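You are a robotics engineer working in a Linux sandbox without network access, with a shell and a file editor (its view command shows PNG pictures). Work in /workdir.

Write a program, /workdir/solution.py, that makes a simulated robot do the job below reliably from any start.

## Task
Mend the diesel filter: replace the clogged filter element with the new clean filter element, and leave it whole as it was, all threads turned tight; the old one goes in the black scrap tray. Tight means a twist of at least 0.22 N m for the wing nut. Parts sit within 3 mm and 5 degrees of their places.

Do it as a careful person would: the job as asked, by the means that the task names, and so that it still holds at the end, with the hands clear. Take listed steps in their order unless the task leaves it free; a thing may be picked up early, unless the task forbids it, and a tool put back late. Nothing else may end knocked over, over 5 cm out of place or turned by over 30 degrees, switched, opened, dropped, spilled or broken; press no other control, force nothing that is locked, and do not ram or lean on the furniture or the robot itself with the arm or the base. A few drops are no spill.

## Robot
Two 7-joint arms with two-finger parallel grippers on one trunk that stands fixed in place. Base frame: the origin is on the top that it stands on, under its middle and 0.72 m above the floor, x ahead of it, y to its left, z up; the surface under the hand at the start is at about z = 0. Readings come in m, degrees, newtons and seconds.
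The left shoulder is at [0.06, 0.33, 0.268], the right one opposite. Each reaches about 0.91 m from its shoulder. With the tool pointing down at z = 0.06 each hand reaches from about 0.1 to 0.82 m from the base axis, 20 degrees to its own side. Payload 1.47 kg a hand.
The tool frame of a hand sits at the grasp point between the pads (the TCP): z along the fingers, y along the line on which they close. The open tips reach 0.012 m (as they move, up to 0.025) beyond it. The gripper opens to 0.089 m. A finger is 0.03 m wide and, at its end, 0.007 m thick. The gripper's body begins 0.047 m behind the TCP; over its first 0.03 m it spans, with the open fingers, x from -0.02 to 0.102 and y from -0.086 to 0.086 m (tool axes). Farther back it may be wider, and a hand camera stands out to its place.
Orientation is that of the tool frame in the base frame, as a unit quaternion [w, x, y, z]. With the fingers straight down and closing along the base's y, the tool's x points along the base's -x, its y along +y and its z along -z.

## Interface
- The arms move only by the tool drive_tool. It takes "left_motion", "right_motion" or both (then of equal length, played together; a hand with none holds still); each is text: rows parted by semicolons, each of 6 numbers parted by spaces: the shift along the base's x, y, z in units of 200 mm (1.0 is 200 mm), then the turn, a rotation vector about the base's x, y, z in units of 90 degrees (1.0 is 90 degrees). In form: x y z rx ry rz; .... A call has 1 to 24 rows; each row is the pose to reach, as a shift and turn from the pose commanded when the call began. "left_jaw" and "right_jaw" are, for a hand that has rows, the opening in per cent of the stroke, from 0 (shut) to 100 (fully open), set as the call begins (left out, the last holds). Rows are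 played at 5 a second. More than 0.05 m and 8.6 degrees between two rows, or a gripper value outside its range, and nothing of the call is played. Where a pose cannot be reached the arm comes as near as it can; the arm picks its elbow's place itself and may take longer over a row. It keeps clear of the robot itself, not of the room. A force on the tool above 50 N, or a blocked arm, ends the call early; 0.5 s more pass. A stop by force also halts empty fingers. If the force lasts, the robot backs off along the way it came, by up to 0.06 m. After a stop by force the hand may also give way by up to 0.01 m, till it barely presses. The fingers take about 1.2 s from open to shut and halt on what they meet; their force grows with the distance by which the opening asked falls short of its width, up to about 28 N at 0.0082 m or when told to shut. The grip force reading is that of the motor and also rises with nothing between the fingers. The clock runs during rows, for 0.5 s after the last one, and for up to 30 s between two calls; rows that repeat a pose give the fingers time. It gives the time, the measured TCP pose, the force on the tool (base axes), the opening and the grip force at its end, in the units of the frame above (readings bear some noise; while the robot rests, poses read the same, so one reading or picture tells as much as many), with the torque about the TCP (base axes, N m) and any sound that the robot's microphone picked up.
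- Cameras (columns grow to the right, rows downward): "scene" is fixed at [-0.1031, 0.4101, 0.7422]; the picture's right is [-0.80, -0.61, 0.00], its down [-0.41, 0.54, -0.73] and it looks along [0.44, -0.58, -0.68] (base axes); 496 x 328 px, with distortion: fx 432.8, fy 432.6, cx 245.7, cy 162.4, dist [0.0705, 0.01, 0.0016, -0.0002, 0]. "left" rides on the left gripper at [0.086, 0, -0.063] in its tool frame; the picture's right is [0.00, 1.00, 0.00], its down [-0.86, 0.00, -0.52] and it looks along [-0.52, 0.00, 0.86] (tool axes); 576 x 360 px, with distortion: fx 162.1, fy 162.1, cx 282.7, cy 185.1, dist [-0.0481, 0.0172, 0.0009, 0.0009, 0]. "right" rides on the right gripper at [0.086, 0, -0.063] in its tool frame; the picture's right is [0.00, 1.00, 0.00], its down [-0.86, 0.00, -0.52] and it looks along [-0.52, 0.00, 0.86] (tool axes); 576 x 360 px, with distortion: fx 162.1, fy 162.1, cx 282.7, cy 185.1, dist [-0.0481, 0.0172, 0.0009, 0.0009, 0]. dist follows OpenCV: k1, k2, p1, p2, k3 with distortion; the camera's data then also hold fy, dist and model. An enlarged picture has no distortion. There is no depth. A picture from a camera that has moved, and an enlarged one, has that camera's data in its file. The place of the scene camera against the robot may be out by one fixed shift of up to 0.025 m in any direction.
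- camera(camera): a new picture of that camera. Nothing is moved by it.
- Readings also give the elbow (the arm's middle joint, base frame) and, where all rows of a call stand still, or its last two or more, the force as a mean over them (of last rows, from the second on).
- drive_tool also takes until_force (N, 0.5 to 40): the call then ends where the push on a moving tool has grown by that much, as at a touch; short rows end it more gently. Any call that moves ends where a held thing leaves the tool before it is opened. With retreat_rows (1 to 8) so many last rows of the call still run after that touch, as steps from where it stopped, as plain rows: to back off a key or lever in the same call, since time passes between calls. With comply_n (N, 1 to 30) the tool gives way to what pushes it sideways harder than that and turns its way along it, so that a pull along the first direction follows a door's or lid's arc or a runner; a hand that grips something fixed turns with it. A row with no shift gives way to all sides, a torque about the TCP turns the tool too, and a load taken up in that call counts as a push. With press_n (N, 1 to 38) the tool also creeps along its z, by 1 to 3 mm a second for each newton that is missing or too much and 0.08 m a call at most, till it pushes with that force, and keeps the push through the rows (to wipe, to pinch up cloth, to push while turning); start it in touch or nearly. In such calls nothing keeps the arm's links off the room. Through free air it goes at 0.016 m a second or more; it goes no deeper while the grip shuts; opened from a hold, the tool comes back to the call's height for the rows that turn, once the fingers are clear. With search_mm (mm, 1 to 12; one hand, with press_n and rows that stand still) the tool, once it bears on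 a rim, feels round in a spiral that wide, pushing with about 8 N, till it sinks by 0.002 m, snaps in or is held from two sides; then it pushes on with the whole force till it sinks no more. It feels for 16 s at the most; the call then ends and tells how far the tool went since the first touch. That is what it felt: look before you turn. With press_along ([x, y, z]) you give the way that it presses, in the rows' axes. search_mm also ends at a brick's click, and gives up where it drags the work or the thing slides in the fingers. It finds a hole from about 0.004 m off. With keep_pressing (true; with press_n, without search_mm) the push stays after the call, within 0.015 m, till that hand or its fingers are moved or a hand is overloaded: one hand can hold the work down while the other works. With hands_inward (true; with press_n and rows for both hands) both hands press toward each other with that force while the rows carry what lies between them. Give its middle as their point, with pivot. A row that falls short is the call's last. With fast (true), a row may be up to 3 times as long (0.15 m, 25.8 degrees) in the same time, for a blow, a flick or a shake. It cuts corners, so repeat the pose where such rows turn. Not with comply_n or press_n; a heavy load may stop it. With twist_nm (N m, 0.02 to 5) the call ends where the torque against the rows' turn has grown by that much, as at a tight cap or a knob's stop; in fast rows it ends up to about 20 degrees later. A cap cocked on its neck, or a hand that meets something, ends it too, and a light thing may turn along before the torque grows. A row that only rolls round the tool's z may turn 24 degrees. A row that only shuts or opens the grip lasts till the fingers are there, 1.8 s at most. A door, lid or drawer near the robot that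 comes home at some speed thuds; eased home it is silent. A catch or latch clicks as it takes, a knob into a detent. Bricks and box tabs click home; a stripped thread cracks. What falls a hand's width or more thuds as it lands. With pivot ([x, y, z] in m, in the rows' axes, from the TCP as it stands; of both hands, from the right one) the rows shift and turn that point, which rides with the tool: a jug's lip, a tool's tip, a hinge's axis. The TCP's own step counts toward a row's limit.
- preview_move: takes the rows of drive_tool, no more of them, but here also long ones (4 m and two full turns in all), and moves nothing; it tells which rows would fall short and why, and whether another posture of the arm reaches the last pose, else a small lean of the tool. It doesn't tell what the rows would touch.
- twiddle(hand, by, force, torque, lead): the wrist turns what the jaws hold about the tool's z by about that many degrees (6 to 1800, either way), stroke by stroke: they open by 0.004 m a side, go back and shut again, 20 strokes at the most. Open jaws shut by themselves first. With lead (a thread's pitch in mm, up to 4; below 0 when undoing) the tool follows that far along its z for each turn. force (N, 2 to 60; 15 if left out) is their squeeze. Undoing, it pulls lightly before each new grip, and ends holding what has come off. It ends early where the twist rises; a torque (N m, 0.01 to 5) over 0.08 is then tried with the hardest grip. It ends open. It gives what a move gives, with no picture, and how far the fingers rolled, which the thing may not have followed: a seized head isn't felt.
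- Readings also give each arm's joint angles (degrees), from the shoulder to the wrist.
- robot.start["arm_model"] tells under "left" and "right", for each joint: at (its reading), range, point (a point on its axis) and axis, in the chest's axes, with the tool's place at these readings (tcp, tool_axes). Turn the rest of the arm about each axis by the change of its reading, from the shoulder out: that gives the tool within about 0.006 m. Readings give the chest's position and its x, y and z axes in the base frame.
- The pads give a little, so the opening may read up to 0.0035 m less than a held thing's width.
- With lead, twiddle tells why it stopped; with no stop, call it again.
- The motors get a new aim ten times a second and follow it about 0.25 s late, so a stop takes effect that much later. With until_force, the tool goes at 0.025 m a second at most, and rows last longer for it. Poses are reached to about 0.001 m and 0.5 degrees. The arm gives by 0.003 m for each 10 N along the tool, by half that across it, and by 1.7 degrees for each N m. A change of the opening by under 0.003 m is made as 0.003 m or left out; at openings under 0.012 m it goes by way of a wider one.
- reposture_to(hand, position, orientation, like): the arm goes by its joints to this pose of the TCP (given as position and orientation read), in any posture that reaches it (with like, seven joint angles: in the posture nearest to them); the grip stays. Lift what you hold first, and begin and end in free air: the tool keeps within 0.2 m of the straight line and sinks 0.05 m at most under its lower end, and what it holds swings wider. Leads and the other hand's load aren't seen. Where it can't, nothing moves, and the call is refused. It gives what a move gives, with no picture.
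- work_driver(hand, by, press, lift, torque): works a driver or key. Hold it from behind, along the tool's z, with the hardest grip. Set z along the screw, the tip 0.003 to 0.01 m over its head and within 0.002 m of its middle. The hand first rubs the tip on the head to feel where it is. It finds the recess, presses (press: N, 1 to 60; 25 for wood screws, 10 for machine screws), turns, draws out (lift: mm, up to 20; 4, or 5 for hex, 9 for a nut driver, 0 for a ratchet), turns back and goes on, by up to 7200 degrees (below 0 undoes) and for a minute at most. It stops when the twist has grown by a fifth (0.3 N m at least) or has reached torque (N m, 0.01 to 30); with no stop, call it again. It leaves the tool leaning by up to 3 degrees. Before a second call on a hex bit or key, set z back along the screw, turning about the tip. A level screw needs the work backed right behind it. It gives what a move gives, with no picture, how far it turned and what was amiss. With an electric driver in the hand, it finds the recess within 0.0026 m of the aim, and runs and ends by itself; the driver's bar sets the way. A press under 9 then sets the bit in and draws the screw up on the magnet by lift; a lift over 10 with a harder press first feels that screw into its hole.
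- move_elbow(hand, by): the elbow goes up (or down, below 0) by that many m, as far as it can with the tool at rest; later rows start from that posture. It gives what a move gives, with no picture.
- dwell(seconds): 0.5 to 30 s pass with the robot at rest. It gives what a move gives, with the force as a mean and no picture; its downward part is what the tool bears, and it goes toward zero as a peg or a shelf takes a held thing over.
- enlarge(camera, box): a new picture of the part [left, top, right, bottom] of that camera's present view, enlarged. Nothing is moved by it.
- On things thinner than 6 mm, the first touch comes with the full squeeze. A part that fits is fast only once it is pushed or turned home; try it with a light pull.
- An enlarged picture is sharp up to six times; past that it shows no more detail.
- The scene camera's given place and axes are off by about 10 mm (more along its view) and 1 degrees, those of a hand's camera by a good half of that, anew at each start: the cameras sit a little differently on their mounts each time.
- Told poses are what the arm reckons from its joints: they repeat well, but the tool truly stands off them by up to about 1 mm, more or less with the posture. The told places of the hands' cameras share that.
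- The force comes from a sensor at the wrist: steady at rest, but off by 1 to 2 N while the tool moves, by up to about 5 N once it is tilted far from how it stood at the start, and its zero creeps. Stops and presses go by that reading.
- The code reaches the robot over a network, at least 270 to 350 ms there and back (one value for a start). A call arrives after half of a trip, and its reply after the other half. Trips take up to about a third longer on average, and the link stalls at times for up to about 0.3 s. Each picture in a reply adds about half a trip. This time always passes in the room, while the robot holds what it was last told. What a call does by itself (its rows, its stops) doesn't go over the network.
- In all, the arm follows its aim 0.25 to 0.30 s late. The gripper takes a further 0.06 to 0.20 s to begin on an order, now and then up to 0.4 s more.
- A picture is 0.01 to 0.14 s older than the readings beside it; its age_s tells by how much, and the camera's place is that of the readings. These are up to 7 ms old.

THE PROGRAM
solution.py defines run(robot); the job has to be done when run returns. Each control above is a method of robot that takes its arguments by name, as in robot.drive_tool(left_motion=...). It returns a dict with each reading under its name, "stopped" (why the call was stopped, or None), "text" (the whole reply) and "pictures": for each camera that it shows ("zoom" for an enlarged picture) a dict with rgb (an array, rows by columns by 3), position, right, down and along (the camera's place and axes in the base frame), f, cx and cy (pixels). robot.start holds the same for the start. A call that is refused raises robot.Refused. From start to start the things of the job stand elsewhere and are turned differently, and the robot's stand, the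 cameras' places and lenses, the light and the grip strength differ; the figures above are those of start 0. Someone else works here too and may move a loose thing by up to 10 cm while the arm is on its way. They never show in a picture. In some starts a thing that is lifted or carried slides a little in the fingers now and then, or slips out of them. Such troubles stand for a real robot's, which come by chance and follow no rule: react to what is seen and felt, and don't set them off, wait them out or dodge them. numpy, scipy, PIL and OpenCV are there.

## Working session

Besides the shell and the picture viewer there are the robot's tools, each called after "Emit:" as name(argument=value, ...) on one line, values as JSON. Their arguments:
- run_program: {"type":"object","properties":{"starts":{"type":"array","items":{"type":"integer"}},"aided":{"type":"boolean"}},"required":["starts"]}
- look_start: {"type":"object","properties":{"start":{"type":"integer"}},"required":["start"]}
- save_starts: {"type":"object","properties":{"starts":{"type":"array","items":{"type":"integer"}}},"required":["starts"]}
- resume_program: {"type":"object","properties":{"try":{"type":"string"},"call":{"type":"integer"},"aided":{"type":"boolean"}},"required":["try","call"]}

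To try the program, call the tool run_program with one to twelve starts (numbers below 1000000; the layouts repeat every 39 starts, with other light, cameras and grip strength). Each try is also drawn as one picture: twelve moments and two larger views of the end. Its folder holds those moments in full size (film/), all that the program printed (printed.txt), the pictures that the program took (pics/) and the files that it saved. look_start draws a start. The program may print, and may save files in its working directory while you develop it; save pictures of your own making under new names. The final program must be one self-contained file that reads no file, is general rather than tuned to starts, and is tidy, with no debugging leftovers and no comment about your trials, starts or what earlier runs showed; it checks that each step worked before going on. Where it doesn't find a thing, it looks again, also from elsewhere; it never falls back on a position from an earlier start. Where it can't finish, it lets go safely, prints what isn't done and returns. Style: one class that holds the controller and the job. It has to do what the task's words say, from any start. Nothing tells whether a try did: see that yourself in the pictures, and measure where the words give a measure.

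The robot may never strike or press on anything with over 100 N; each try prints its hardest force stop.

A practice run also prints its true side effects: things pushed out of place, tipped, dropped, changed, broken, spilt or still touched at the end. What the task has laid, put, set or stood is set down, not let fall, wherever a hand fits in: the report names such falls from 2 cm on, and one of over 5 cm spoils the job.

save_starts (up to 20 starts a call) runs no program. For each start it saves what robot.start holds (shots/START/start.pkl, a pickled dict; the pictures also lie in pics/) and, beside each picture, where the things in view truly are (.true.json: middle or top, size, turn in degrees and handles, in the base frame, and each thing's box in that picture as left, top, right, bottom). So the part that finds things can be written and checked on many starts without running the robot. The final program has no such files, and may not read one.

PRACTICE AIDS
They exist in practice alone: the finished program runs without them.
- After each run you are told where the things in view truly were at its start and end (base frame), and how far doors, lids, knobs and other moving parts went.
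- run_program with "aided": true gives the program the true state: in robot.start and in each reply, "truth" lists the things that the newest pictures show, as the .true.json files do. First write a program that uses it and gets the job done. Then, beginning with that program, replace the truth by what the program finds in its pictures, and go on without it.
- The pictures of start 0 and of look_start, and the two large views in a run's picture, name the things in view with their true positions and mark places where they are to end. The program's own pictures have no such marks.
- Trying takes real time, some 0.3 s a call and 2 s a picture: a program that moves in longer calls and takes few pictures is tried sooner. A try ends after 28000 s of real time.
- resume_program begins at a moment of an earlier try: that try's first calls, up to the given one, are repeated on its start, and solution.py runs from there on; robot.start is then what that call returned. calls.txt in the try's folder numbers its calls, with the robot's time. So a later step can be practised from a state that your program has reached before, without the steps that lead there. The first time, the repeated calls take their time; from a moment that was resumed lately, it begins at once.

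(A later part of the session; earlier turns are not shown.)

```bash
cd /workdir; sed -n 1200,1592p solution.py
```

```text
        over = shifted(stance, (self.cruising_height() - stance[2]) * UP)
        room = self.clearance(self.hand, shifted(over, back)[None], self.gap, ["filter"], reach=False)[0]
        self.travel(over if room < 0.01 else shifted(over, back))

    def shut_on(self, width, purpose="fitting"):
        """Shut the fingers and check their gap. On a fallen or cramped part the hand gives way as they shut."""
        self.set_jaws(0, **({} if purpose == "fitting" else dict(comply_n=6)))
        if not (0.003 if purpose == "moving" else width - 0.005) < self.gap < width + 0.005:
            raise RuntimeError("the fingers have missed their hold")

    def take_over(self, name, pose, release=0, purpose="fitting"):
        """Note that the fingers hold a part that lay in that pose."""
        self.load = SimpleNamespace(name=name, place=(pose.place - self.tcp) @ self.tool, axes=self.tool.T @ pose.axes,
                                    release=release, purpose=purpose)
        self.found.pop(name, None)
        if name in self.stack:
            self.stack.remove(name)
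        if purpose == "fitting":
            self.see_load(may_have_slid=False)

    def let_go(self):
        """Open the fingers and return the pose in which the load is left."""
        pose, self.load = self.held, None
        self.set_jaws(self.gap + 0.02)
        return pose

    def grip_at(self, stance, width, purpose="fitting"):
        self.follow(drawn_back(stance, 0.035))
        if not self.feel(stance):
            self.settle(stance)
        elif purpose != "moving" or np.linalg.norm(self.tcp - stance[:3]) > 0.013:
            raise RuntimeError("the open fingers have met something")
        self.shut_on(width, purpose)

    def go_over_stud(self, name):
        gap = NUT_GAP if name == "nut" else THINGS[name].width + 0.02
        stance, _ = self.easiest(self.hand, self.stud_stances(name), gap, ["filter"])
        stance[2] = self.cruising_height()
        self.travel(stance, gap)

    def inspect(self, name):
        """Bring the open hand over the stud, measure the filter afresh and return the pose of its top part."""
        self.go_over_stud(name)
        pose = self.on_stud(self.see_again("filter"), name)
        if not pose:
            self.stack.remove(name)
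            raise RuntimeError(f"the {THINGS[name].label} is not on the stud")
        return pose

    def lift_from_stud(self, name):
        thing, pose = THINGS[name], self.inspect(name)
        if pose.place[2] < thing.seat + 0.002:
            pose.place[2] = thing.seat
        self.grip_at(np.r_[pose.place + thing.grip * UP, self.stance[3], 0], thing.width)
        self.take_over(name, pose)
        if self.feel(shifted(self.stance, 0.015 * UP), 15):
            self.let_go()
            self.stack.append(name)
            raise RuntimeError(f"the {thing.label} does not come off")
        self.rise()

    def take_as_planned(self, name, planned):
        """Measure a part from close by and grip it; False if it turns out to need another hold."""
        was_upright = is_upright(self.found[name])
        self.see_again(name)
        if is_upright(self.found[name]) != was_upright:
            return False
        hold = holds(THINGS[name], self.found[name])[planned.index]
        turns = abs(wrap(hold.stances[:, 3:] - planned.stance[3:])).max(1)
        if turns.min() > 20:
            return False
        self.grip_at(hold.stances[turns.argmin()], hold.width, hold.purpose)
        self.take_over(name, self.found[name], hold.release, hold.purpose)
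        return True

    def pick_up(self, name):
        """Take a part from the bench. A stance from which it cannot be seen or gripped is avoided from then on."""
        for _ in range(3):
            planned = self.best_hold(self.hand, name)
            if planned.merit < -0.04:
                raise RuntimeError(f"there is no room to take the {THINGS[name].label}")
            self.travel(drawn_back(planned.stance, 0.055), planned.width + 0.025)
            try:
                if self.take_as_planned(name, planned):
                    return self.follow(shifted(self.stance, 0.02 * UP), 0.01)
            except RuntimeError:
                self.snags[self.hand].append(planned.stance)
                if self.gap < 0.002:        # the fingers have shut on nothing, so the part has to be looked for
                    self.found.pop(name, None)
                raise
        raise RuntimeError(f"the views of the {THINGS[name].label} do not agree")

    def fetch(self, name):
        """Take a part from the bench, first setting a loose neighbour aside if that is in the way."""
        merit = self.best_hold(self.hand, name).merit
        for other in ("nut", "cup", "lid", "new"):
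            crowded = merit < -0.004 and other in self.found
            if crowded and self.best_hold(self.hand, name, [other]).merit > merit + 0.004:
                self.pick_up(other)
                self.set_aside()
                break
        self.pick_up(name)

    def set_down(self, stance):
        """Lower the load until it touches down near that stance, let go, draw back and see that it stands there."""
        name = self.load.name
        self.travel(shifted(stance, 0.09 * UP))
        touched = self.feel(shifted(stance, 0.02 * UP), 6, 0.005) or self.feel(shifted(stance, -0.008 * UP), 2.5)
        if not touched or self.tcp[2] > stance[2] + 0.018:
            self.bare &= np.linalg.norm((MAP - self.held.place)[..., :2], axis=-1) > 0.05
            raise RuntimeError(f"the {THINGS[name].label} does not touch down where it should")
        slid = (self.tcp[2] - stance[2]) * UP
        pose = self.let_go()
        self.found[name] = make_pose(pose.place - slid, pose.axes)
        self.follow(drawn_back(self.stance, 0.055), 0.02)
        self.see_again(name)

    def set_aside(self):
        """Set the load on a free spot. If it will not stand upright there, lay it turned for a hold that rights it."""
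        if self.load.purpose == "righting" and not self.has_room(self.room_to_right, self.load.name):
            self.load.release = self.stance[4]      # it is left for the other hand to right
        spots = self.free_spots(self.hand, self.load.release)
        rolls = np.zeros(1) if self.load.release > 10 else np.arange(-LARGEST_ROLL, LARGEST_ROLL + 1, 20)
        stances = np.vstack([self.carrying(spot, yaw_at(self.hand, spot, rolls)) for spot in spots])
        costs = np.repeat(0.0018 * np.sqrt(np.arange(len(spots))), len(rolls))
        axis = tool_axes(stances) @ self.load.axes[:, 2]
        if axis[0, 2] < 0.5:
            righting = np.c_[stances[:, :3], heading(axis) + 180, np.full(len(stances), -25)]
            costs += 2e-4 * abs(roll_at(self.hand, righting))
            costs -= self.room(self.hand, righting, self.gap + 0.025).clip(-0.1, 0.01)
        self.set_down(self.easiest(self.hand, stances, self.gap + 0.025, costs=costs)[0])

    def set_in_tray(self):
        for again in (False, True):
            tray = self.found["tray"]
            stances = self.tray_stances(0.004)
            stances = self.carrying(stances[::24, :3], stances[:24, 3])
            costs = 0.2 * np.linalg.norm(stances[:, :2] - tray.place[:2], axis=1)
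            stance, _ = self.easiest(self.hand, stances, self.gap + 0.02, ["tray"], costs)
            if not again:
                self.hover(stance)
                self.see_again("tray")
        self.set_down(stance)
        self.scrapped = True

    def is_put_away(self, name):
        """Whether a part lies on the bench, or the clogged element in the tray; one that fell in is set anew."""
        if name not in self.found or name != "old":
            return name in self.found
        middle = middle_of(THINGS[name], self.found[name])
        inside = lies_over(middle, THINGS["tray"], self.found["tray"]) and middle[2] < 0.05
        return inside and (self.scrapped or self.best_hold(self.hand, name).merit < 0)

    def lower_till_it_rests(self, stance):
        """Feel down toward a stance, and go on past mere rubbing for as long as the load still sinks."""
        self.feel(stance, 4, 0.002)
        for _ in range(4):
            before = self.tcp[2]
            if not self.feel(stance, 7, 0.002) and self.tcp[2] < stance[2] + 0.003:
                raise RuntimeError(f"nothing bears the {THINGS[self.load.name].label} where its seat should be")
            if self.tcp[2] > before - 0.001:
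                return

    def slip_on_stud(self):
        """Lower the load over the stud until it rests on its seat, or the nut on the start of the thread."""
        name = self.load.name
        thing, stud = THINGS[name], self.found["filter"]
        seat = THREAD_START if name == "nut" else thing.seat
        if name == "nut":
            yaw = yaw_at(self.hand, stud.place, self.stroke_middle(self.hand)[0] - 90)
        else:
            stances = self.stud_stances(name)
            as_before = self.stance[3] + heading(stud.axes[:, 0]) - heading(self.held.axes[:, 0])
            stances[:, 3] += as_before
            costs = 0 if name == "new" else 1e-4 * abs(wrap(stances[:, 3] - as_before))
            yaw = self.easiest(self.hand, stances, self.gap + 0.02, ["filter"], costs)[0][3]
        self.hover(self.carrying(stud.place, [yaw])[0])
        self.see_again("filter")
        self.see_load()
        heights = np.array([CRUISE, STUD_TOP + 0.012, seat - 0.006])
        high, low, goal = self.carrying(self.found["filter"].place + heights[:, None] * UP, [yaw])
        self.follow(high)
        self.settle(low)
        for spiral in (0, 1.5, 4, 6):
            if spiral:      # the part bears on the stud's end, so it feels round for the way in
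                self.drive(np.zeros((2, 6)), press_n=6, search_mm=spiral)
                goal = np.r_[self.tcp[:2], self.carrying((seat - 0.006) * UP, [yaw])[0, 2:]]
            self.lower_till_it_rests(goal)
            self.see_load()
            if self.held.place[2] < min(seat + 0.012, STUD_TOP - 0.005):
                self.stack.append(name)
                return self.let_go()
        self.rise()
        self.set_aside()
        raise RuntimeError(f"the {thing.label} does not go onto the stud")

    # ------------------------------------------------------------ the wing nut

    def grip_nut(self, roll):
        """Bring the fingers round to the wings, as near to that roll as they allow, and shut them on the hub."""
        nut, pose = THINGS["nut"], None
        if self.tcp[2] < STUD_TOP + 0.035 and np.linalg.norm((self.tcp - self.found["filter"].place)[:2]) < 0.005:
            self.set_jaws(NUT_GAP)
            self.spin(-180 * np.round((roll - roll_at(self.hand, self.stance)) / 180), 22)
            pose = self.on_stud(self.see_again("filter"), "nut")
        pose = pose or self.inspect("nut")
        yaw = yaw_at(self.hand, pose.place, roll)
        stance = np.r_[pose.place + nut.grip * UP, yaw + wrap(2 * (heading(pose.axes[:, 0]) - yaw)) / 2, 0]
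        self.follow(np.r_[stance[:2], self.tcp[2], stance[3:]])
        if self.tcp[2] > stance[2] + 0.005 and self.feel(stance):
            raise RuntimeError("the open fingers have met something")
        self.settle(stance)
        self.shut_on(nut.width)
        return pose

    def wind(self, angle, step, **options):
        """Turn the nut and follow its thread; above 0 undoes it."""
        return self.spin(angle, step, PITCH * angle / 360, **options)

    def pull_at_nut(self):
        """Try the nut with a light pull; True if it has come off the stud."""
        start = self.stance
        self.feel(shifted(start, 0.005 * UP), 5, 0.001)
        if self.tcp[2] > start[2] + 0.002 and not self.feel(shifted(start, 0.018 * UP), 10, 0.002):
            return True
        self.feel(start, 5, 0.001)
        return False

    def unscrew_nut(self):
        middle = self.stroke_middle(self.hand)[0]
        for _ in range(24):
            pose = self.grip_nut(middle + 30)
            place, axes = (pose.place - self.tcp) @ self.tool, self.tool.T @ pose.axes
            stroke = roll_at(self.hand, self.stance) - middle + 90
            if pose.place[2] < THREAD_START - 0.0025:
                self.wind(stroke, 20)
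                continue
            if not self.pull_at_nut():
                self.wind(min(stroke, 180), 7.6, twist_nm=0.2)
                if not self.pull_at_nut():
                    continue
            self.take_over("nut", make_pose(self.tcp + self.tool @ place, self.tool @ axes))
            return self.rise()
        raise RuntimeError("the wing nut does not come off")

    def snug_up(self, last_roll):
        """Tighten by small steps till the nut holds back hard enough and return its twist; 0 if it needs a new grip."""
        twists = [0]
        while len(twists) < 17 and roll_at(self.hand, self.stance) < last_roll:
            self.wind(-3.5, 2)
            twists.append(self.twist())
            if twists[-1] > TIGHT or min(twists[-4:]) > FIRM:
                return twists[-1]
        return 0

    def tighten_nut(self):
        self.put_on("nut")
        middle = self.stroke_middle(self.hand)[0]
        for _ in range(24):
            self.grip_nut(middle - 30)
            stroke = max(roll_at(self.hand, self.stance) - middle - 90, -180)
            twist = self.snug_up(middle + 120) if self.wind(stroke, 7.6, twist_nm=0.15) else 0
            if twist:
                self.set_jaws(NUT_GAP)
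                if self.inspect("nut").place[2] < THINGS["nut"].seat + 0.0025:
                    print(f"The wing nut is down on the lid, with a twist of {twist:.2f} N m.")
                    return
                self.unscrew_nut()
                raise RuntimeError("the wing nut came fast before it was down on the lid")
        raise RuntimeError("the wing nut does not come tight")

    # ------------------------------------------------------------ the job

    def track_down(self, name):
        """Find whatever has been lost from sight; a dropped part may have fallen back onto the stud."""
        if self.load and self.load.name != name:
            self.set_aside()
        self.search("filter", *(["tray"] if name == "old" else []))
        if name not in self.found and name not in self.stack and not self.load:
            self.go_over_stud(name)
            if self.on_stud(self.look(self.found["filter"].place + 0.11 * UP, 0.11), name):
                self.stack.append(name)
            else:
                self.search(name)

    def take_off(self, name):
        """Bring a part from the stud to the bench, or the clogged element to the scrap tray."""
        self.track_down(name)
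        for _ in range(4):
            if self.is_put_away(name):
                return
            if not self.load:
                self.choose_hand(name, self.room_at_tray if name == "old" else None)
                if name not in self.stack:
                    self.fetch(name)
                elif name == "nut":
                    self.unscrew_nut()
                else:
                    self.lift_from_stud(name)
            if name == "old" and self.has_room(self.room_at_tray, name):
                self.set_in_tray()
            else:
                self.set_aside()
        raise RuntimeError(f"the {THINGS[name].label} does not come to its place")

    def put_on(self, name):
        """Bring a part from the bench to its seat, standing it up first if it has fallen over."""
        thing = THINGS[name]
        self.track_down(name)
        for _ in range(7):
            if name in self.stack:
                if self.inspect(name).place[2] < (THREAD_START if name == "nut" else thing.seat) + 0.0025:
                    return
                self.lift_from_stud(name)
            elif not self.load:
                self.choose_hand(name, self.room_at_stud if is_upright(self.found[name]) else self.room_to_right)
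                self.fetch(name)
            if self.load.purpose != "fitting" or not self.has_room(self.room_at_stud, name):
                self.set_aside()
            else:
                self.slip_on_stud()
        raise RuntimeError(f"the {thing.label} does not come to its seat")

    def get_ready(self):
        """Find the walls, draw both arms back (first the one that reaches farther across) and fold the left away."""
        for self.hand in SIDES:
            self.bare |= bare_bench(self.look(), MAP)
        self.walls = find_walls(self.bare)
        for self.hand in sorted(SIDES, key=lambda hand: -SIDES[hand] * self.readings[f"{hand}_position"][1]):
            self.rise(FOLDING[0][2])
            self.swing_through(FOLDING[:1])
        self.hand = "left"
        self.swing_through(FOLDING[1:])
        self.hand = "right"

    def step_aside(self):
        """Feel a little way to the side from which the way up has most room."""
        upward = shifted(self.stance, np.arange(0, 0.16, 0.03)[:, None] * UP)
        ways = [shifted(upward, 0.04 * direction(angle)) for angle in range(0, 360, 30)]
        self.feel(max(ways, key=lambda way: self.clearance(self.hand, way, self.gap).sum())[0])

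    def back_off(self):
        """Get clear of the work, with the load if there is one. The robot's own body can bar the way straight up."""
        if not self.load:
            self.set_jaws(min(self.gap + 0.02, STROKE) if self.gap > 0.002 else 0.04)
        try:
            self.raise_elbow()
            self.rise()
        except RuntimeError:
            self.step_aside()
            self.rise()

    def attempt(self, step, *arguments):
        """Try a step till it works, backing off between tries; later ones begin from the arm's ready stance."""
        for failures in range(TRIES):
            try:
                if failures > 0:
                    self.back_off()
                if failures > 1:
                    self.travel(polar_stance(self.hand, *FOLDING[0]))
                return step(*arguments)
            except RuntimeError as trouble:
                if failures == TRIES - 1:
                    raise
                print(f"Trying again: {trouble}.")

    def leave(self):
        """Lay down whatever is still held and take the hand away."""
        try:
            self.back_off()
            if self.load:
                self.attempt(lambda: self.load and self.set_aside())
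            self.rise(0.33)
        except RuntimeError as trouble:
            print(f"The hand could not be taken clear: {trouble}.")

    def mend_filter(self):
        steps = [("get ready", self.get_ready), ("survey the bench", self.survey)]
        steps += [(f"take off the {THINGS[name].label}", self.take_off, name) for name in ("nut", "lid", "cup", "old")]
        steps += [(f"put on the {THINGS[name].label}", self.put_on, name) for name in ("new", "cup", "lid", "nut")]
        steps += [("tighten the wing nut", self.tighten_nut)]
        try:
            while steps:
                self.attempt(*steps[0][1:])
                steps.pop(0)
            print("The filter has its clean element and is tight; the clogged element is in the scrap tray.")
        except RuntimeError as trouble:
            print(f"Giving up: {trouble}. Not done: {', '.join(step[0] for step in steps)}.")
        self.leave()


def run(robot):
    Mechanic(robot).mend_filter()
```

```bash
cd /workdir; ls runs/049_start238/pics | sed -n 1,400p | tr '\n' ' '; echo; ls runs/049_start238/film; cat dev/build.py; cat dev/ed.py; cat dev/f.sh; cat dev/sum.sh; ls dev src
```

```text
000_left.json 000_left.png 000_right.json 000_right.png 000_scene.json 000_scene.png 001_right.json 001_right.png 002_left.json 002_left.png 013_right.json 013_right.png 014_zoom.json 014_zoom.png 015_zoom.json 015_zoom.png 016_zoom.json 016_zoom.png 019_right.json 019_right.png 022_right.json 022_right.png 027_zoom.json 027_zoom.png 032_zoom.json 032_zoom.png 038_zoom.json 038_zoom.png 045_zoom.json 045_zoom.png 050_zoom.json 050_zoom.png 055_zoom.json 055_zoom.png 061_zoom.json 061_zoom.png 074_zoom.json 074_zoom.png 083_zoom.json 083_zoom.png 091_zoom.json 091_zoom.png 098_zoom.json 098_zoom.png 107_zoom.json 107_zoom.png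 117_zoom.json 117_zoom.png 126_zoom.json 126_zoom.png 133_zoom.json 133_zoom.png 143_zoom.json 143_zoom.png 158_zoom.json 158_zoom.png 173_zoom.json 173_zoom.png 185_zoom.json 185_zoom.png 198_zoom.json 198_zoom.png 205_zoom.json 205_zoom.png 209_right.json 209_right.png 210_zoom.json 210_zoom.png 213_zoom.json 213_zoom.png 218_zoom.json 218_zoom.png 228_zoom.json 228_zoom.png 231_zoom.json 231_zoom.png 235_zoom.json 235_zoom.png 246_zoom.json 246_zoom.png 250_zoom.json 250_zoom.png 254_zoom.json 254_zoom.png 264_zoom.json 264_zoom.png 267_right.json 267_right.png 268_zoom.json 268_zoom.png 269_zoom.json 269_zoom.png 270_zoom.json 270_zoom.png 271_zoom.json 271_zoom.png 273_zoom.json 273_zoom.png 274_zoom.json 274_zoom.png 277_zoom.json 277_zoom.png 285_zoom.json 285_zoom.png 290_zoom.json 290_zoom.png 291_zoom.json 291_zoom.png 300_zoom.json 300_zoom.png 304_zoom.json 304_zoom.png 307_zoom.json 307_zoom.png 313_zoom.json 313_zoom.png 317_zoom.json 317_zoom.png 318_zoom.json 318_zoom.png 324_zoom.json 324_zoom.png 330_zoom.json 330_zoom.png 333_zoom.json 333_zoom.png 337_zoom.json 337_zoom.png 342_zoom.json 342_zoom.png 343_zoom.json 343_zoom.png 353_zoom.json 353_zoom.png 358_zoom.json 358_zoom.png 369_zoom.json 369_zoom.png 372_zoom.json 372_zoom.png 375_zoom.json 375_zoom.png 378_zoom.json 378_zoom.png 381_zoom.json 381_zoom.png 383_zoom.json 383_zoom.png 386_zoom.json 386_zoom.png 403_zoom.json 403_zoom.png 406_left.json 406_left.png 407_zoom.json 407_zoom.png 410_zoom.json 410_zoom.png 421_zoom.json 421_zoom.png 424_left.json 424_left.png 425_zoom.json 425_zoom.png 431_zoom.json 431_zoom.png 445_zoom.json 445_zoom.png 448_left.json 448_left.png 449_zoom.json 449_zoom.png 452_zoom.json 452_zoom.png 467_zoom.json 467_zoom.png 473_zoom.json 473_zoom.png 492_zoom.json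 492_zoom.png 495_left.json 495_left.png 496_zoom.json 496_zoom.png 499_zoom.json 499_zoom.png 504_zoom.json 504_zoom.png 510_zoom.json 510_zoom.png 511_zoom.json 511_zoom.png 517_zoom.json 517_zoom.png 523_zoom.json 523_zoom.png 526_zoom.json 526_zoom.png 529_zoom.json 529_zoom.png 540_zoom.json 540_zoom.png 549_zoom.json 549_zoom.png 555_zoom.json 555_zoom.png 563_zoom.json 563_zoom.png 571_zoom.json 571_zoom.png 580_zoom.json 580_zoom.png 588_zoom.json 588_zoom.png 597_zoom.json 597_zoom.png 603_zoom.json 603_zoom.png 612_zoom.json 612_zoom.png 618_zoom.json 618_zoom.png 625_zoom.json 625_zoom.png 683_zoom.json 683_zoom.png 
00_0s.png
01_49s.png
02_86s.png
03_137s.png
04_197s.png
05_305s.png
06_424s.png
07_616s.png
08_722s.png
09_890s.png
10_1039s.png
11_1280s.png
import sys
# usage: build.py final | dev [opt-python] [hooks-file]
parts=[open('/workdir/src/%s.py'%n).read().rstrip('\n')+'\n' for n in('a_head','b_vision','c_job')]
src='\n\n'.join(parts)
open('/workdir/dev/sol.py','w').write(src)
if sys.argv[1]=='dev':
    w=open('/workdir/dev/wrap.py').read()
    if len(sys.argv)>2: w=w.replace('#OPT#','OPT.update(%s)'%sys.argv[2])
    if len(sys.argv)>3: w=w.replace('#HOOKS#',open(sys.argv[3]).read())
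    src+=w
compile(src,'solution.py','exec')
open('/workdir/solution.py','w').write(src)
def edit(path,*pairs):
    s=open(path).read()
    for a,b in pairs:
        assert s.count(a)==1,(s.count(a),a)
        s=s.replace(a,b)
    open(path,'w').write(s)
# f.sh run start t0 t1 [exclude] [width]
awk -v a=$3 -v b=$4 '$1+0>=a && $1+0<=b' /workdir/runs/$1_start$2/log.txt | grep -vE "${5:- NO }" | sed -E 's/#[0-9]+ +//; s/; the commanded.*measured one//; s/\(the readings are from after the stop\)//' | cut -c1-${6:-190}
# summary of a batch: sum.sh 016
for d in /workdir/runs/$1_*; do echo "== $(basename $d)"; grep -E "FAIL|STOP|KEY|REFUSED|POSTURE| NO |Giving|Trying|Traceback|Error|END|The filter|could not|twist|TIGHT|SPIRAL" $d/log.txt | grep -vE "recognise|${2:-zzzz}" | cut -c1-${3:-200}; done
dev:
aided.py
build.py
bundle.out
bundle.py
db.py
e1.py
e2.py
e3.py
e30.py
e31.py
e32.py
e33.py
e4.py
e5.py
e6.py
e7.py
ed.py
f.sh
final_044.py
h_drop.py
h_elbow.py
h_jam.py
h_layout.py
h_lost.py
h_lost2.py
h_off.py
h_ready.py
h_stuck.py
h_tips.py
last.sh
layouts.py
lib.py
m.png
mk_lost.py
mk_lost2.py
mk_stuck.py
mont.py
o
o.txt
ortho.py
ov.py
s.png
scenes0.png
scenes12.png
scenes24.png
scenes36.png
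shapes.py
sol.py
sum.sh
t1.py
t10.py
t11.py
t12.py
t13.py
t14.py
t15.py
t16.py
t17.py
t18.py
t19.py
t2.py
t20.py
t21.py
t22.py
t23.py
t24.py
t3.py
t4.py
t5.py
t6.py
t7.py
t8.py
t9.py
v.py
wrap.py

src:
a_head.py
b_vision.py
c_job.py
```

```bash
cd /workdir; grep -l "" runs/*/printed.txt | wc -l; grep -n "is_put_away" -A8 src/c_job.py | head -40; diff -r src src_v8 && echo same
```

```text
54
625:    def is_put_away(self, name):
626-        """Whether a part lies on the bench, or the clogged element in the tray; one that fell in is set anew."""
627-        if name not in self.found or name != "old":
628-            return name in self.found
629-        middle = middle_of(THINGS[name], self.found[name])
630-        inside = lies_over(middle, THINGS["tray"], self.found["tray"]) and middle[2] < 0.05
631-        return inside and (self.scrapped or self.best_hold(self.hand, name).merit < 0)
632-
633-    def lower_till_it_rests(self, stance):
--
769:            if self.is_put_away(name):
770-                return
771-            if not self.load:
772-                self.choose_hand(name, self.room_at_tray if name == "old" else None)
773-                if name not in self.stack:
774-                    self.fetch(name)
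775-                elif name == "nut":
776-                    self.unscrew_nut()
777-                else:
same
```

```bash
cd /workdir; cat dev/wrap.py; cat dev/h_drop.py; cat dev/mont.py; cat dev/lib.py | head -80
```

```text
# ======== dev wrapper
import builtins, pickle, traceback, time
np.set_printoptions(precision=1, suppress=True, linewidth=250)
_log=open('log.txt','w')
def print(*a): builtins.print(*a,file=_log,flush=True)
NM={'filter':'filter bowl','tray':'black scrap tray','nut':'wing nut','lid':'filter lid','cup':'brass clamp cup','new':'clean filter element','old':'clogged filter element'}
OPT={}
#OPT#
def mm(v): return str(np.round(np.array(v,float)*1000,1).tolist()).replace(', ',' ')
class Dev(Mechanic):
    def __init__(s,robot):
        super().__init__(robot); s.truth={}; s.db=[]; s.depth=0; s.n=0; s.tag=''; s.take(robot.start); s.dropped=set(); s.wmin=(9,); s.dmax=(0,)
    def take(s,r):
        for t in r.get('truth') or []: s.truth[t['name']]=t
    def say(s,*a): print('%4.0f #%d'%(s.readings['clock'],s.n),' '*s.depth+' '.join(str(x) for x in a))
    def call(s,control,**k):
        try: r=super().call(control,**k)
        except RuntimeError as e: s.say('REFUSED',control,e); raise
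        s.n+=1; s.take(r)
        for key,v in r.items():
            if key in('text','pictures','truth','clock','stopped','arm_model','taken') or key.startswith(('chest','stopped','head')) or 'times;' in key or 'hardest press' in key or 'stops so far' in key or 'allow a turn' in key or 'first touch' in key: continue
            if key.split('_',1)[-1] in('position','orientation','contact_force','torque','finger_gap','grip_force','joint angles','elbow','mean force'): continue
            if control!='move_elbow': s.say('KEY',key,v)
        if 'search_mm' in k: s.say('SPIRAL',k['search_mm'],(r.get('stopped') or '')[28:110],[v for key,v in r.items() if 'first touch' in key],s.truth['filter bowl']['centre'] if s.truth else '')
        elif r.get('stopped') and 'asked' not in r['stopped']: s.say('STOP',r['stopped'][:150])
        if len(s.walls) and control!='enlarge':
            e=s.reading('elbow'); w=(s.walls[:,2]-s.walls[:,:2]@e[:2]).min(); dev=np.linalg.norm(e-arm_balls(s.hand,s.stance[None])[0,6,:3])
            if s.readings['clock']>25:
                if w<s.wmin[0]: s.wmin=(round(w,3),s.hand,s.tag,s.n)
                if dev>s.dmax[0]: s.dmax=(round(dev,3),s.hand,s.tag,s.n)
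        if control=='move_elbow': s.say('elbow',s.reading('joint angles'))
        return r
    def state(s): return 'p=%s yaw=%.0f roll=%.0f tilt=%.0f F=%s Tz=%.2f gap=%.1f j3=%.0f'%(mm(s.tcp),s.stance[3],roll_at(s.hand,s.stance),s.stance[4],s.reading('contact_force'),s.reading('torque')[2],s.gap*1000,s.reading('joint angles')[2])
    def err(s,name,pose):
        t=s.truth.get(NM[name])
        if not t or 'centre' not in t: return ''
        return 'err=%s tilt=%s'%(mm(middle_of(THINGS[name],pose)-t['centre']),t['tilt'])
    def look(s,point=None,size=0):
        v=super().look(point,size); v.idx=len(s.db)
        if OPT.get('db',1):
            d={k:x for k,x in v.picture.items() if k!='rgb'}; d.update(tag=s.tag,img=cv2.imencode('.jpg' if OPT.get('jpg') else '.png',v.picture['rgb'])[1],pose=(v.tcp,v.tool),gap=v.gap,truth=dict(s.truth),t=s.readings['clock'],mount=v.mount,stack=list(s.stack),fits=[],hand=s.hand); s.db.append(d)
        return v
    def convincing(s,view,name,fit,least=0.32):
        ok=super().convincing(view,name,fit,least)
        if s.db: s.db[view.idx]['fits'].append((name,fit.place.copy(),fit.axes.copy(),fit.score,ok))
        s.say('  fit[%d]'%view.idx,name,'ok' if ok else 'NO','s=%.2f c=%.2f'%(fit.score,colour_share(view,THINGS[name],fit)),mm(fit.place),'y%.0f t%.0f'%(heading(fit.axes[:,0]),np.degrees(np.arccos(np.clip(fit.axes[2,2],-1,1)))),s.err(name,fit))
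        return ok
    def easiest(s,hand,*a,**k):
        r=super().easiest(hand,*a,**k)
        if s.tag in('set_in_tray','set_aside'): s.say('  easiest',hand,mm(r[0][:3]),'roll %.0f tilt %.0f merit %.0f'%(roll_at(hand,r[0]),r[0][4],r[1]*1000))
        return r
    def best_hold(s,hand,name,ignore=()):
        h=super().best_hold(hand,name,ignore)
        if s.tag=='pick_up': s.say('  hold',h.purpose,mm(h.stance[:3]),'roll %.0f tilt %.0f release %.0f merit %.1f'%(roll_at(hand,h.stance),h.stance[4],h.release,h.merit*1000))
        return h
    def feel(s,stance,force=3,step=0.003):
        r=super().feel(stance,force,step); s.say('  feel',force,'to z %.1f'%(stance[2]*1000),'TOUCH' if r else 'free',s.state()); return r
    def twist(s):
        r=super().twist(); s.say('  twist %.2f'%r,s.state()); return r
    def wind(s,angle,step,**k):
        r=super().wind(angle,step,**k); s.say('  wind %.0f'%angle,r,s.state()); return r
    def shut_on(s,*w):
        try: super().shut_on(*w)
        finally: s.say('  shut',s.state())
    def see_load(s,**k):
        super().see_load(**k); s.say('  load',mm(s.load.place))
    def choose_hand(s,name,room_at=None):
        s.say('choose',name,{h:(round(1000*s.room_at_stud(h,name)),round(1000*s.room_at_tray(h,name))) for h in SIDES} if 'tray' in s.found else ''); super().choose_hand(name,room_at)
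    def calibrate_camera(s):
        super().calibrate_camera(); s.say('  mount',mm(s.mounts[s.hand]-s.lenses[s.hand].mount),'score %.2f'%s.found['filter'].score,s.err('filter',s.found['filter']))
    def follow(s,stances,*a,**k):
        st=np.atleast_2d(stances)
        if len(st)>3 and len(s.walls) and s.readings['clock']>25:
            r=s.clearance(s.hand,st,s.gap,[n for n in s.found if n!='tray' or s.tag=='set_down'] if st[:,2].min()<0.2 else (),reach=False)
            if r.min()<-0.008: s.say('  TIGHT %.0f'%(r.min()*1000),s.hand,mm(st[r.argmin(),:3]),st[r.argmin(),3:])
        return super().follow(stances,*a,**k)
    def swing_to(s,st):
        super().swing_to(st)
        if s.readings['clock']>40 and s.tag!='use': s.say('  swung',s.state(),s.reading('joint angles'))
#HOOKS#
def _trace(name):
    f=getattr(Dev,name)
    def g(s,*a,**k):
        s.say(name,*[x for x in a if isinstance(x,str)]); s.depth+=1; old,s.tag=s.tag,name
        try: return f(s,*a,**k)
        except RuntimeError as e:
            if not getattr(e,'told',0): s.say('FAIL',name,e,s.state()); e.told=1
            raise
        finally: s.depth-=1; s.tag=old
    setattr(Dev,name,g)
for _n in 'get_ready survey use recognise calibrate_camera take_off put_on tighten_nut unscrew_nut lift_from_stud fetch pick_up set_down set_aside set_in_tray slip_on_stud back_off leave'.split(): _trace(_n)
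def run(robot):
    t0=time.time(); d=Dev(robot)
    try: (getattr(d,OPT['main']) if 'main' in OPT else d.mend_filter)()
    except Exception: print(traceback.format_exc())
    print('END real %.0f cpu %.0f'%(time.time()-t0,time.process_time()),'elbow-wall',*d.wmin,'elbow-dev',*d.dmax)
    pickle.dump(d.db,open('db.pkl','wb')); pickle.dump({k:getattr(d,k) for k in('walls','bare','leaflet','found','mounts')},open('state.pkl','wb'))
    def layout(s):
        tab={(0.197, 0.002, 0.344, 0.205): 0, (0.332, -0.25, 0.052, -0.139): 1, (0.135, -0.161, 0.088, 0.077): 2, (0.196, -0.031, 0.286, 0.177): 3, (0.162, 0.014, 0.347, 0.088): 4, (0.196, -0.139, 0.215, 0.03): 5, (0.24, -0.246, 0.176, -0.02): 6, (0.236, -0.167, 0.196, 0.006): 7, (0.195, 0.075, 0.37, 0.116): 8, (0.177, 0.005, 0.095, 0.185): 9, (0.178, -0.041, 0.267, 0.15): 10, (0.212, -0.012, 0.161, 0.148): 11, (0.165, -0.179, 0.102, -0.019): 12, (0.229, -0.253, 0.347, -0.135): 13, (0.277, 0.112, 0.187, 0.334): 14, (0.171, -0.006, 0.335, 0.15): 15, (0.291, -0.255, 0.221, -0.08): 16, (0.148, -0.15, 0.302, -0.233): 17, (0.203, 0.105, 0.224, 0.304): 18, (0.252, -0.278, 0.269, -0.06): 19, (0.283, -0.2, 0.167, 0.046): 20, (0.181, -0.02, 0.199, 0.153): 21, (0.162, -0.008, 0.138, 0.195): 22, (0.327, -0.162, 0.209, -0.241): 23, (0.219, 0.043, 0.219, 0.327): 24, (0.224, -0.175, 0.147, 0.006): 25, (0.17, 0.161, 0.404, 0.101): 26, (0.222, 0.057, 0.215, 0.264): 27, (0.364, -0.197, 0.095, -0.048): 28, (0.221, 0.056, 0.406, 0.138): 29, (0.206, 0.011, 0.045, 0.125): 30, (0.192, -0.072, 0.11, 0.129): 31, (0.196, 0.085, 0.29, 0.338): 32, (0.187, 0.046, 0.202, 0.232): 33, (0.328, -0.187, 0.258, 0.038): 34, (0.234, 0.049, 0.256, 0.238): 35, (0.26, -0.084, 0.171, 0.045): 36, (0.204, -0.149, 0.191, 0.049): 37, (0.178, -0.032, 0.194, 0.156): 38}
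        p=np.r_[s.truth['filter bowl']['centre'][:2],s.truth['clean filter element']['centre'][:2]]
        return tab[min(tab,key=lambda k:np.linalg.norm(p-k))]
    def slip_on_stud(s):
        if getattr(s,'fetching',0): raise StopIteration
        return super().slip_on_stud()
    def choose_hand(s,name,room_at=None):
        if getattr(s,'force',0):
            s.use(s.force); s.force=0
            if s.hand not in s.mounts: s.calibrate_camera()
        else:
            s.say('choose',name,{h:round(1000*room_at(h,name)) for h in SIDES} if room_at else ''); super().choose_hand(name,room_at)
    def get(s,name):
        s.fetching=1
        try: s.put_on(name)
        except StopIteration: pass
        finally: s.fetching=0
        if not s.load: s.lift_from_stud(name)
    def drop(s,rng,kind):
        name=s.load.name; stud=s.found['filter'].place; d=direction(np.array(rng.uniform(-80,80)))
        p,tilt=[(stud+0.006*d,0),(stud+rng.uniform(0.04,0.1)*d,rng.uniform(0,10)),(min(s.free_spots(s.hand,0),key=lambda p:np.linalg.norm(p-(0.36,-0.05,0))),rng.choice([-25,25])),(min(s.free_spots(s.hand,0),key=lambda p:np.linalg.norm(p-(0.4,0.2,0))),rng.choice([-25,25]))][kind]
        s.rise(); s.load.release=tilt; s.travel(s.carrying(p+CRUISE*UP,[yaw_at(s.hand,p,0)])[0])
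        s.say('DROP',name,kind,mm(p),tilt); s.load=None; s.truth.pop(NM[name],0)
        s.drive([np.r_[d*0.012*k*(kind>0),0,0,0] for k in (1,2,3,3,3,3,3,3,3,3)],0.088)
        s.call('camera',camera='scene'); s.call('camera',camera=s.hand); t=s.truth.get(NM[name])
        s.say('LIES',name,t and (t['centre'],t['tilt'],t['yaw'],mm(np.array(t['centre'])-stud)))
    def test(s):
        s.attempt(s.get_ready); s.attempt(s.survey)
        n=s.layout(); name,kinds=OPT['plan'][n]; rng=np.random.default_rng(n+OPT.get('seed',0))
        for part in ('nut','lid','cup','old'):
            if name=='new' and 0 not in kinds: break
            s.attempt(s.take_off,part)
            if part==name: break
        for kind in kinds:
            if kind==3 and s.hand=='right':
                if s.load: s.set_aside()
                s.force='left'
            if not s.load: s.attempt(s.get,name)
            s.force=0
            try: s.drop(rng,kind)
            except RuntimeError as e:
                s.say('HARNESS',e); s.back_off()
                if s.load: s.load.release=0
            if kind==3: s.force='left'
            if name=='old':
                s.attempt(s.take_off,'old'); s.say('RECOVERED'); break
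            else:
                s.attempt(s.get,name); s.say('RECOVERED')
            if s.readings["clock"]>1100: break
        s.leave()
    def look2(s,point=None,size=0):
        if s.readings['clock']>1600: raise KeyError('harness time is up')
        return s._look(point,size)
Dev._look=Dev.look; Dev.look=Dev.look2
import sys,cv2,numpy as np
def mont(files,out,cols=3,w=None,label=True):
    ims=[cv2.imread(f) if isinstance(f,str) else f for f in files]
    if w: ims=[cv2.resize(i,(w,int(i.shape[0]*w/i.shape[1])),interpolation=cv2.INTER_AREA if w<i.shape[1] else cv2.INTER_CUBIC) for i in ims]
    H=max(i.shape[0] for i in ims);W=max(i.shape[1] for i in ims)
    rows=(len(ims)+cols-1)//cols
    o=np.zeros((rows*H,cols*W,3),np.uint8)
    for k,i in enumerate(ims):
        y,x=k//cols*H,k%cols*W
        o[y:y+i.shape[0],x:x+i.shape[1]]=i
        if label and isinstance(files[k],str): cv2.putText(o,files[k].split('/')[-1][:-4]+' '+files[k].split('/')[1][-10:],(x+3,y+13),0,0.45,(0,255,255),1)
    cv2.imwrite(out,o)
if __name__=='__main__':
    mont(sys.argv[4:],sys.argv[1],int(sys.argv[2]),int(sys.argv[3]) or None)
import time, pickle
import numpy as np, cv2
from scipy.spatial.transform import Rotation as Rot
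np.set_printoptions(precision=4, suppress=True, linewidth=200)
import builtins
_log=open('log.txt','w')
def print(*a): builtins.print(*a,file=_log,flush=True)
R0=np.diag([-1.,1,-1])
def down(yaw): return Rot.from_euler('z',yaw,degrees=True).as_matrix()@R0
class C:
    def __init__(s,robot):
        s.r=robot; s.now=dict(robot.start); s.truth={}
        s.take(robot.start,False)
        s.cmd={h:s.pose(h) for h in ('left','right')}
    def take(s,r,show=True):
        s.now.update(r)
        for t in r.get('truth') or []: s.truth[t['name']]=t
        return r
    def pose(s,h):
        q=s.now[h+'_orientation']
        return np.array(s.now[h+'_position']),Rot.from_quat([*q[1:],q[0]]).as_matrix()
    def yaw(s,h):
        R=s.pose(h)[1]; return np.degrees(np.arctan2(-R[1,0],-R[0,0]))
    def show(s,h,tag=''):
        n=s.now
        print(f"{tag:6s} t={n['clock']:.0f} p={np.round(np.array(n[h+'_position'])*1000,1).tolist()} y={s.yaw(h):.1f} F={n[h+'_contact_force']} Tz={n[h+'_torque'][2]} gap={n[h+'_finger_gap']} g={n[h+'_grip_force']:.0f}".replace(', ',' '), (n['stopped'] or '')[:150], *[ (k,v) for k,v in s.last.items() if not k.startswith(('left','right','chest')) and k not in('text','pictures','truth','clock','stopped')])
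    def rows(s,h,rows,jaw=None,tag='',**kw):
        txt='; '.join(' '.join('%.5f'%v for v in np.r_[np.array(r[:3])/0.2,np.array(r[3:])/90]) for r in rows)
        a={h+'_motion':txt}
        if jaw is not None: a[h+'_jaw']=jaw
        r=s.take(s.r.drive_tool(**a,**kw)); s.last=r
        p,R=s.cmd[h]
        if r['stopped'] or 'press_n' in kw or 'comply_n' in kw: s.cmd[h]=s.pose(h)
        else: s.cmd[h]=(p+rows[-1][:3],Rot.from_rotvec(rows[-1][3:],degrees=True).as_matrix()@R)
        if tag is not None: s.show(h,tag)
        return r
    def go(s,h,pos=None,R=None,jaw=None,step=0.04,hold=1,tag=None,**kw):
        while True:
            p,Rc=s.cmd[h]
            d=np.zeros(3) if pos is None else np.array(pos)-p
            w=np.zeros(3) if R is None else Rot.from_matrix(R@Rc.T).as_rotvec(degrees=True)
            n=max(1,int(np.ceil(max(np.linalg.norm(d)/step,np.linalg.norm(w)/8))))
            rows=[np.r_[d,w]*(i+1)/n for i in range(n)]+[np.r_[d,w]]*hold
            r=s.rows(h,rows[:24],jaw,tag=tag,**kw)
            if r['stopped'] or len(rows)<=24: return r
    def roll(s,h,ang,dz=0,step=22,jaw=None,tag='roll',**kw):
        n=int(np.ceil(abs(ang)/step))
        return s.rows(h,[np.r_[0,0,dz,0,0,ang]*(i+1)/n for i in range(n)],jaw,tag=tag,**kw)
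    def jaw(s,h,j,n=2,tag='jaw'): return s.rows(h,[np.zeros(6)]*n,j,tag=tag)
    def pic(s,cam):
        r=s.r.camera(camera=cam); s.take({k:v for k,v in r.items() if k=='truth'}); return r['pictures'][cam]
    def zoom(s,cam,box):
        r=s.r.enlarge(camera=cam,box=[int(b) for b in box]); s.take({k:v for k,v in r.items() if k=='truth'}); return r['pictures']['zoom']
    def zoom_at(s,h,P,k=4):
        p,R=s.pose(h); c=p+R@[0.086,0,-0.063]
        v=R.T@(np.array(P)-c); z=v@[-0.517,0,0.856]
        u=282.7+162.1*v[1]/z; w=185+162.1*(v@[-0.856,0,-0.517])/z
        W,H=576/k,360/k
        l=np.clip(u-W/2,0,576-W); t=np.clip(w-H/2,0,360-H)
        return s.zoom(h,[l,t,l+W,t+H])
    def tr(s,*names):
        for n,t in s.truth.items():
            if not names or any(k in n for k in names): print('   TRUE',n,t.get('centre'),t['yaw'],t.get('tilt'),t.get('foot_top_z'))
```

```bash
cd /workdir; python3 - <<'E'
from PIL import Image, ImageDraw
names=['254_zoom','264_zoom','267_right','268_zoom','269_zoom','270_zoom','271_zoom','273_zoom','274_zoom']
W,H=480,300
m=Image.new('RGB',(3*W,3*H))
for i,n in enumerate(names):
    im=Image.open(f'runs/049_start238/pics/{n}.png').convert('RGB').resize((W,H))
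    ImageDraw.Draw(im).text((5,5),n,fill=(255,255,0))
    m.paste(im,(i%3*W,i//3*H))
m.save('dev/m238.png')
E
```

```text
(no output)
```

View /workdir/dev/m238.png

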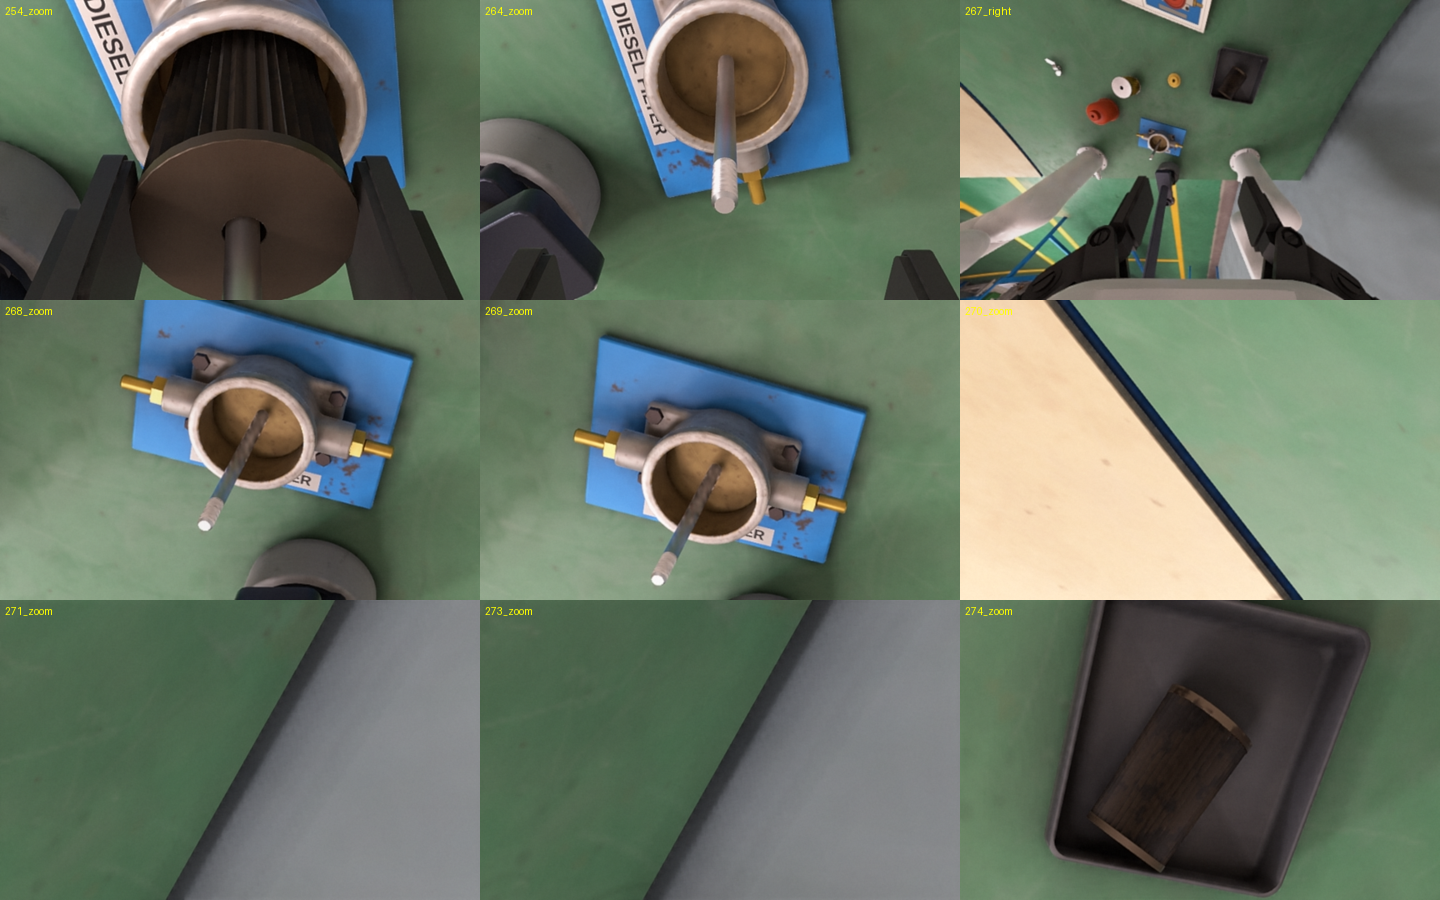

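```bash
cd /workdir; P=runs/049_start238/pics; python3 dev/mont.py dev/m238.png 4 380 $(for n in 372_zoom 375_zoom 378_zoom 381_zoom 383_zoom 386_zoom 403_zoom 407_zoom 410_zoom 421_zoom 425_zoom 431_zoom 445_zoom 449_zoom 452_zoom 467_zoom 473_zoom 492_zoom 496_zoom 499_zoom; do echo $P/$n.png; done); ls -d runs/*142*; ls runs | cut -d_ -f1 | uniq -c | tr '\n' ' '; df -h /workdir | tail -1
```

```text
runs/039_start142
runs/040_start142
runs/041_start142
      1 003       1 004       1 005       1 006       1 007       1 008       1 009       1 010       1 011       2 012      10 013       1 014       2 015       6 016       1 017       1 018      12 019      12 020      12 021      12 022       2 023      12 024      12 025      12 026      12 027       1 028       1 029       1 030      12 031      12 032       1 033       1 034      12 035      12 036      12 037      12 038      12 039       1 040       1 041      12 042      12 043      12 044       1 045       1 046       1 047      12 048      12 049 /dev/vda        252G  9.2G   72G  12% /
```

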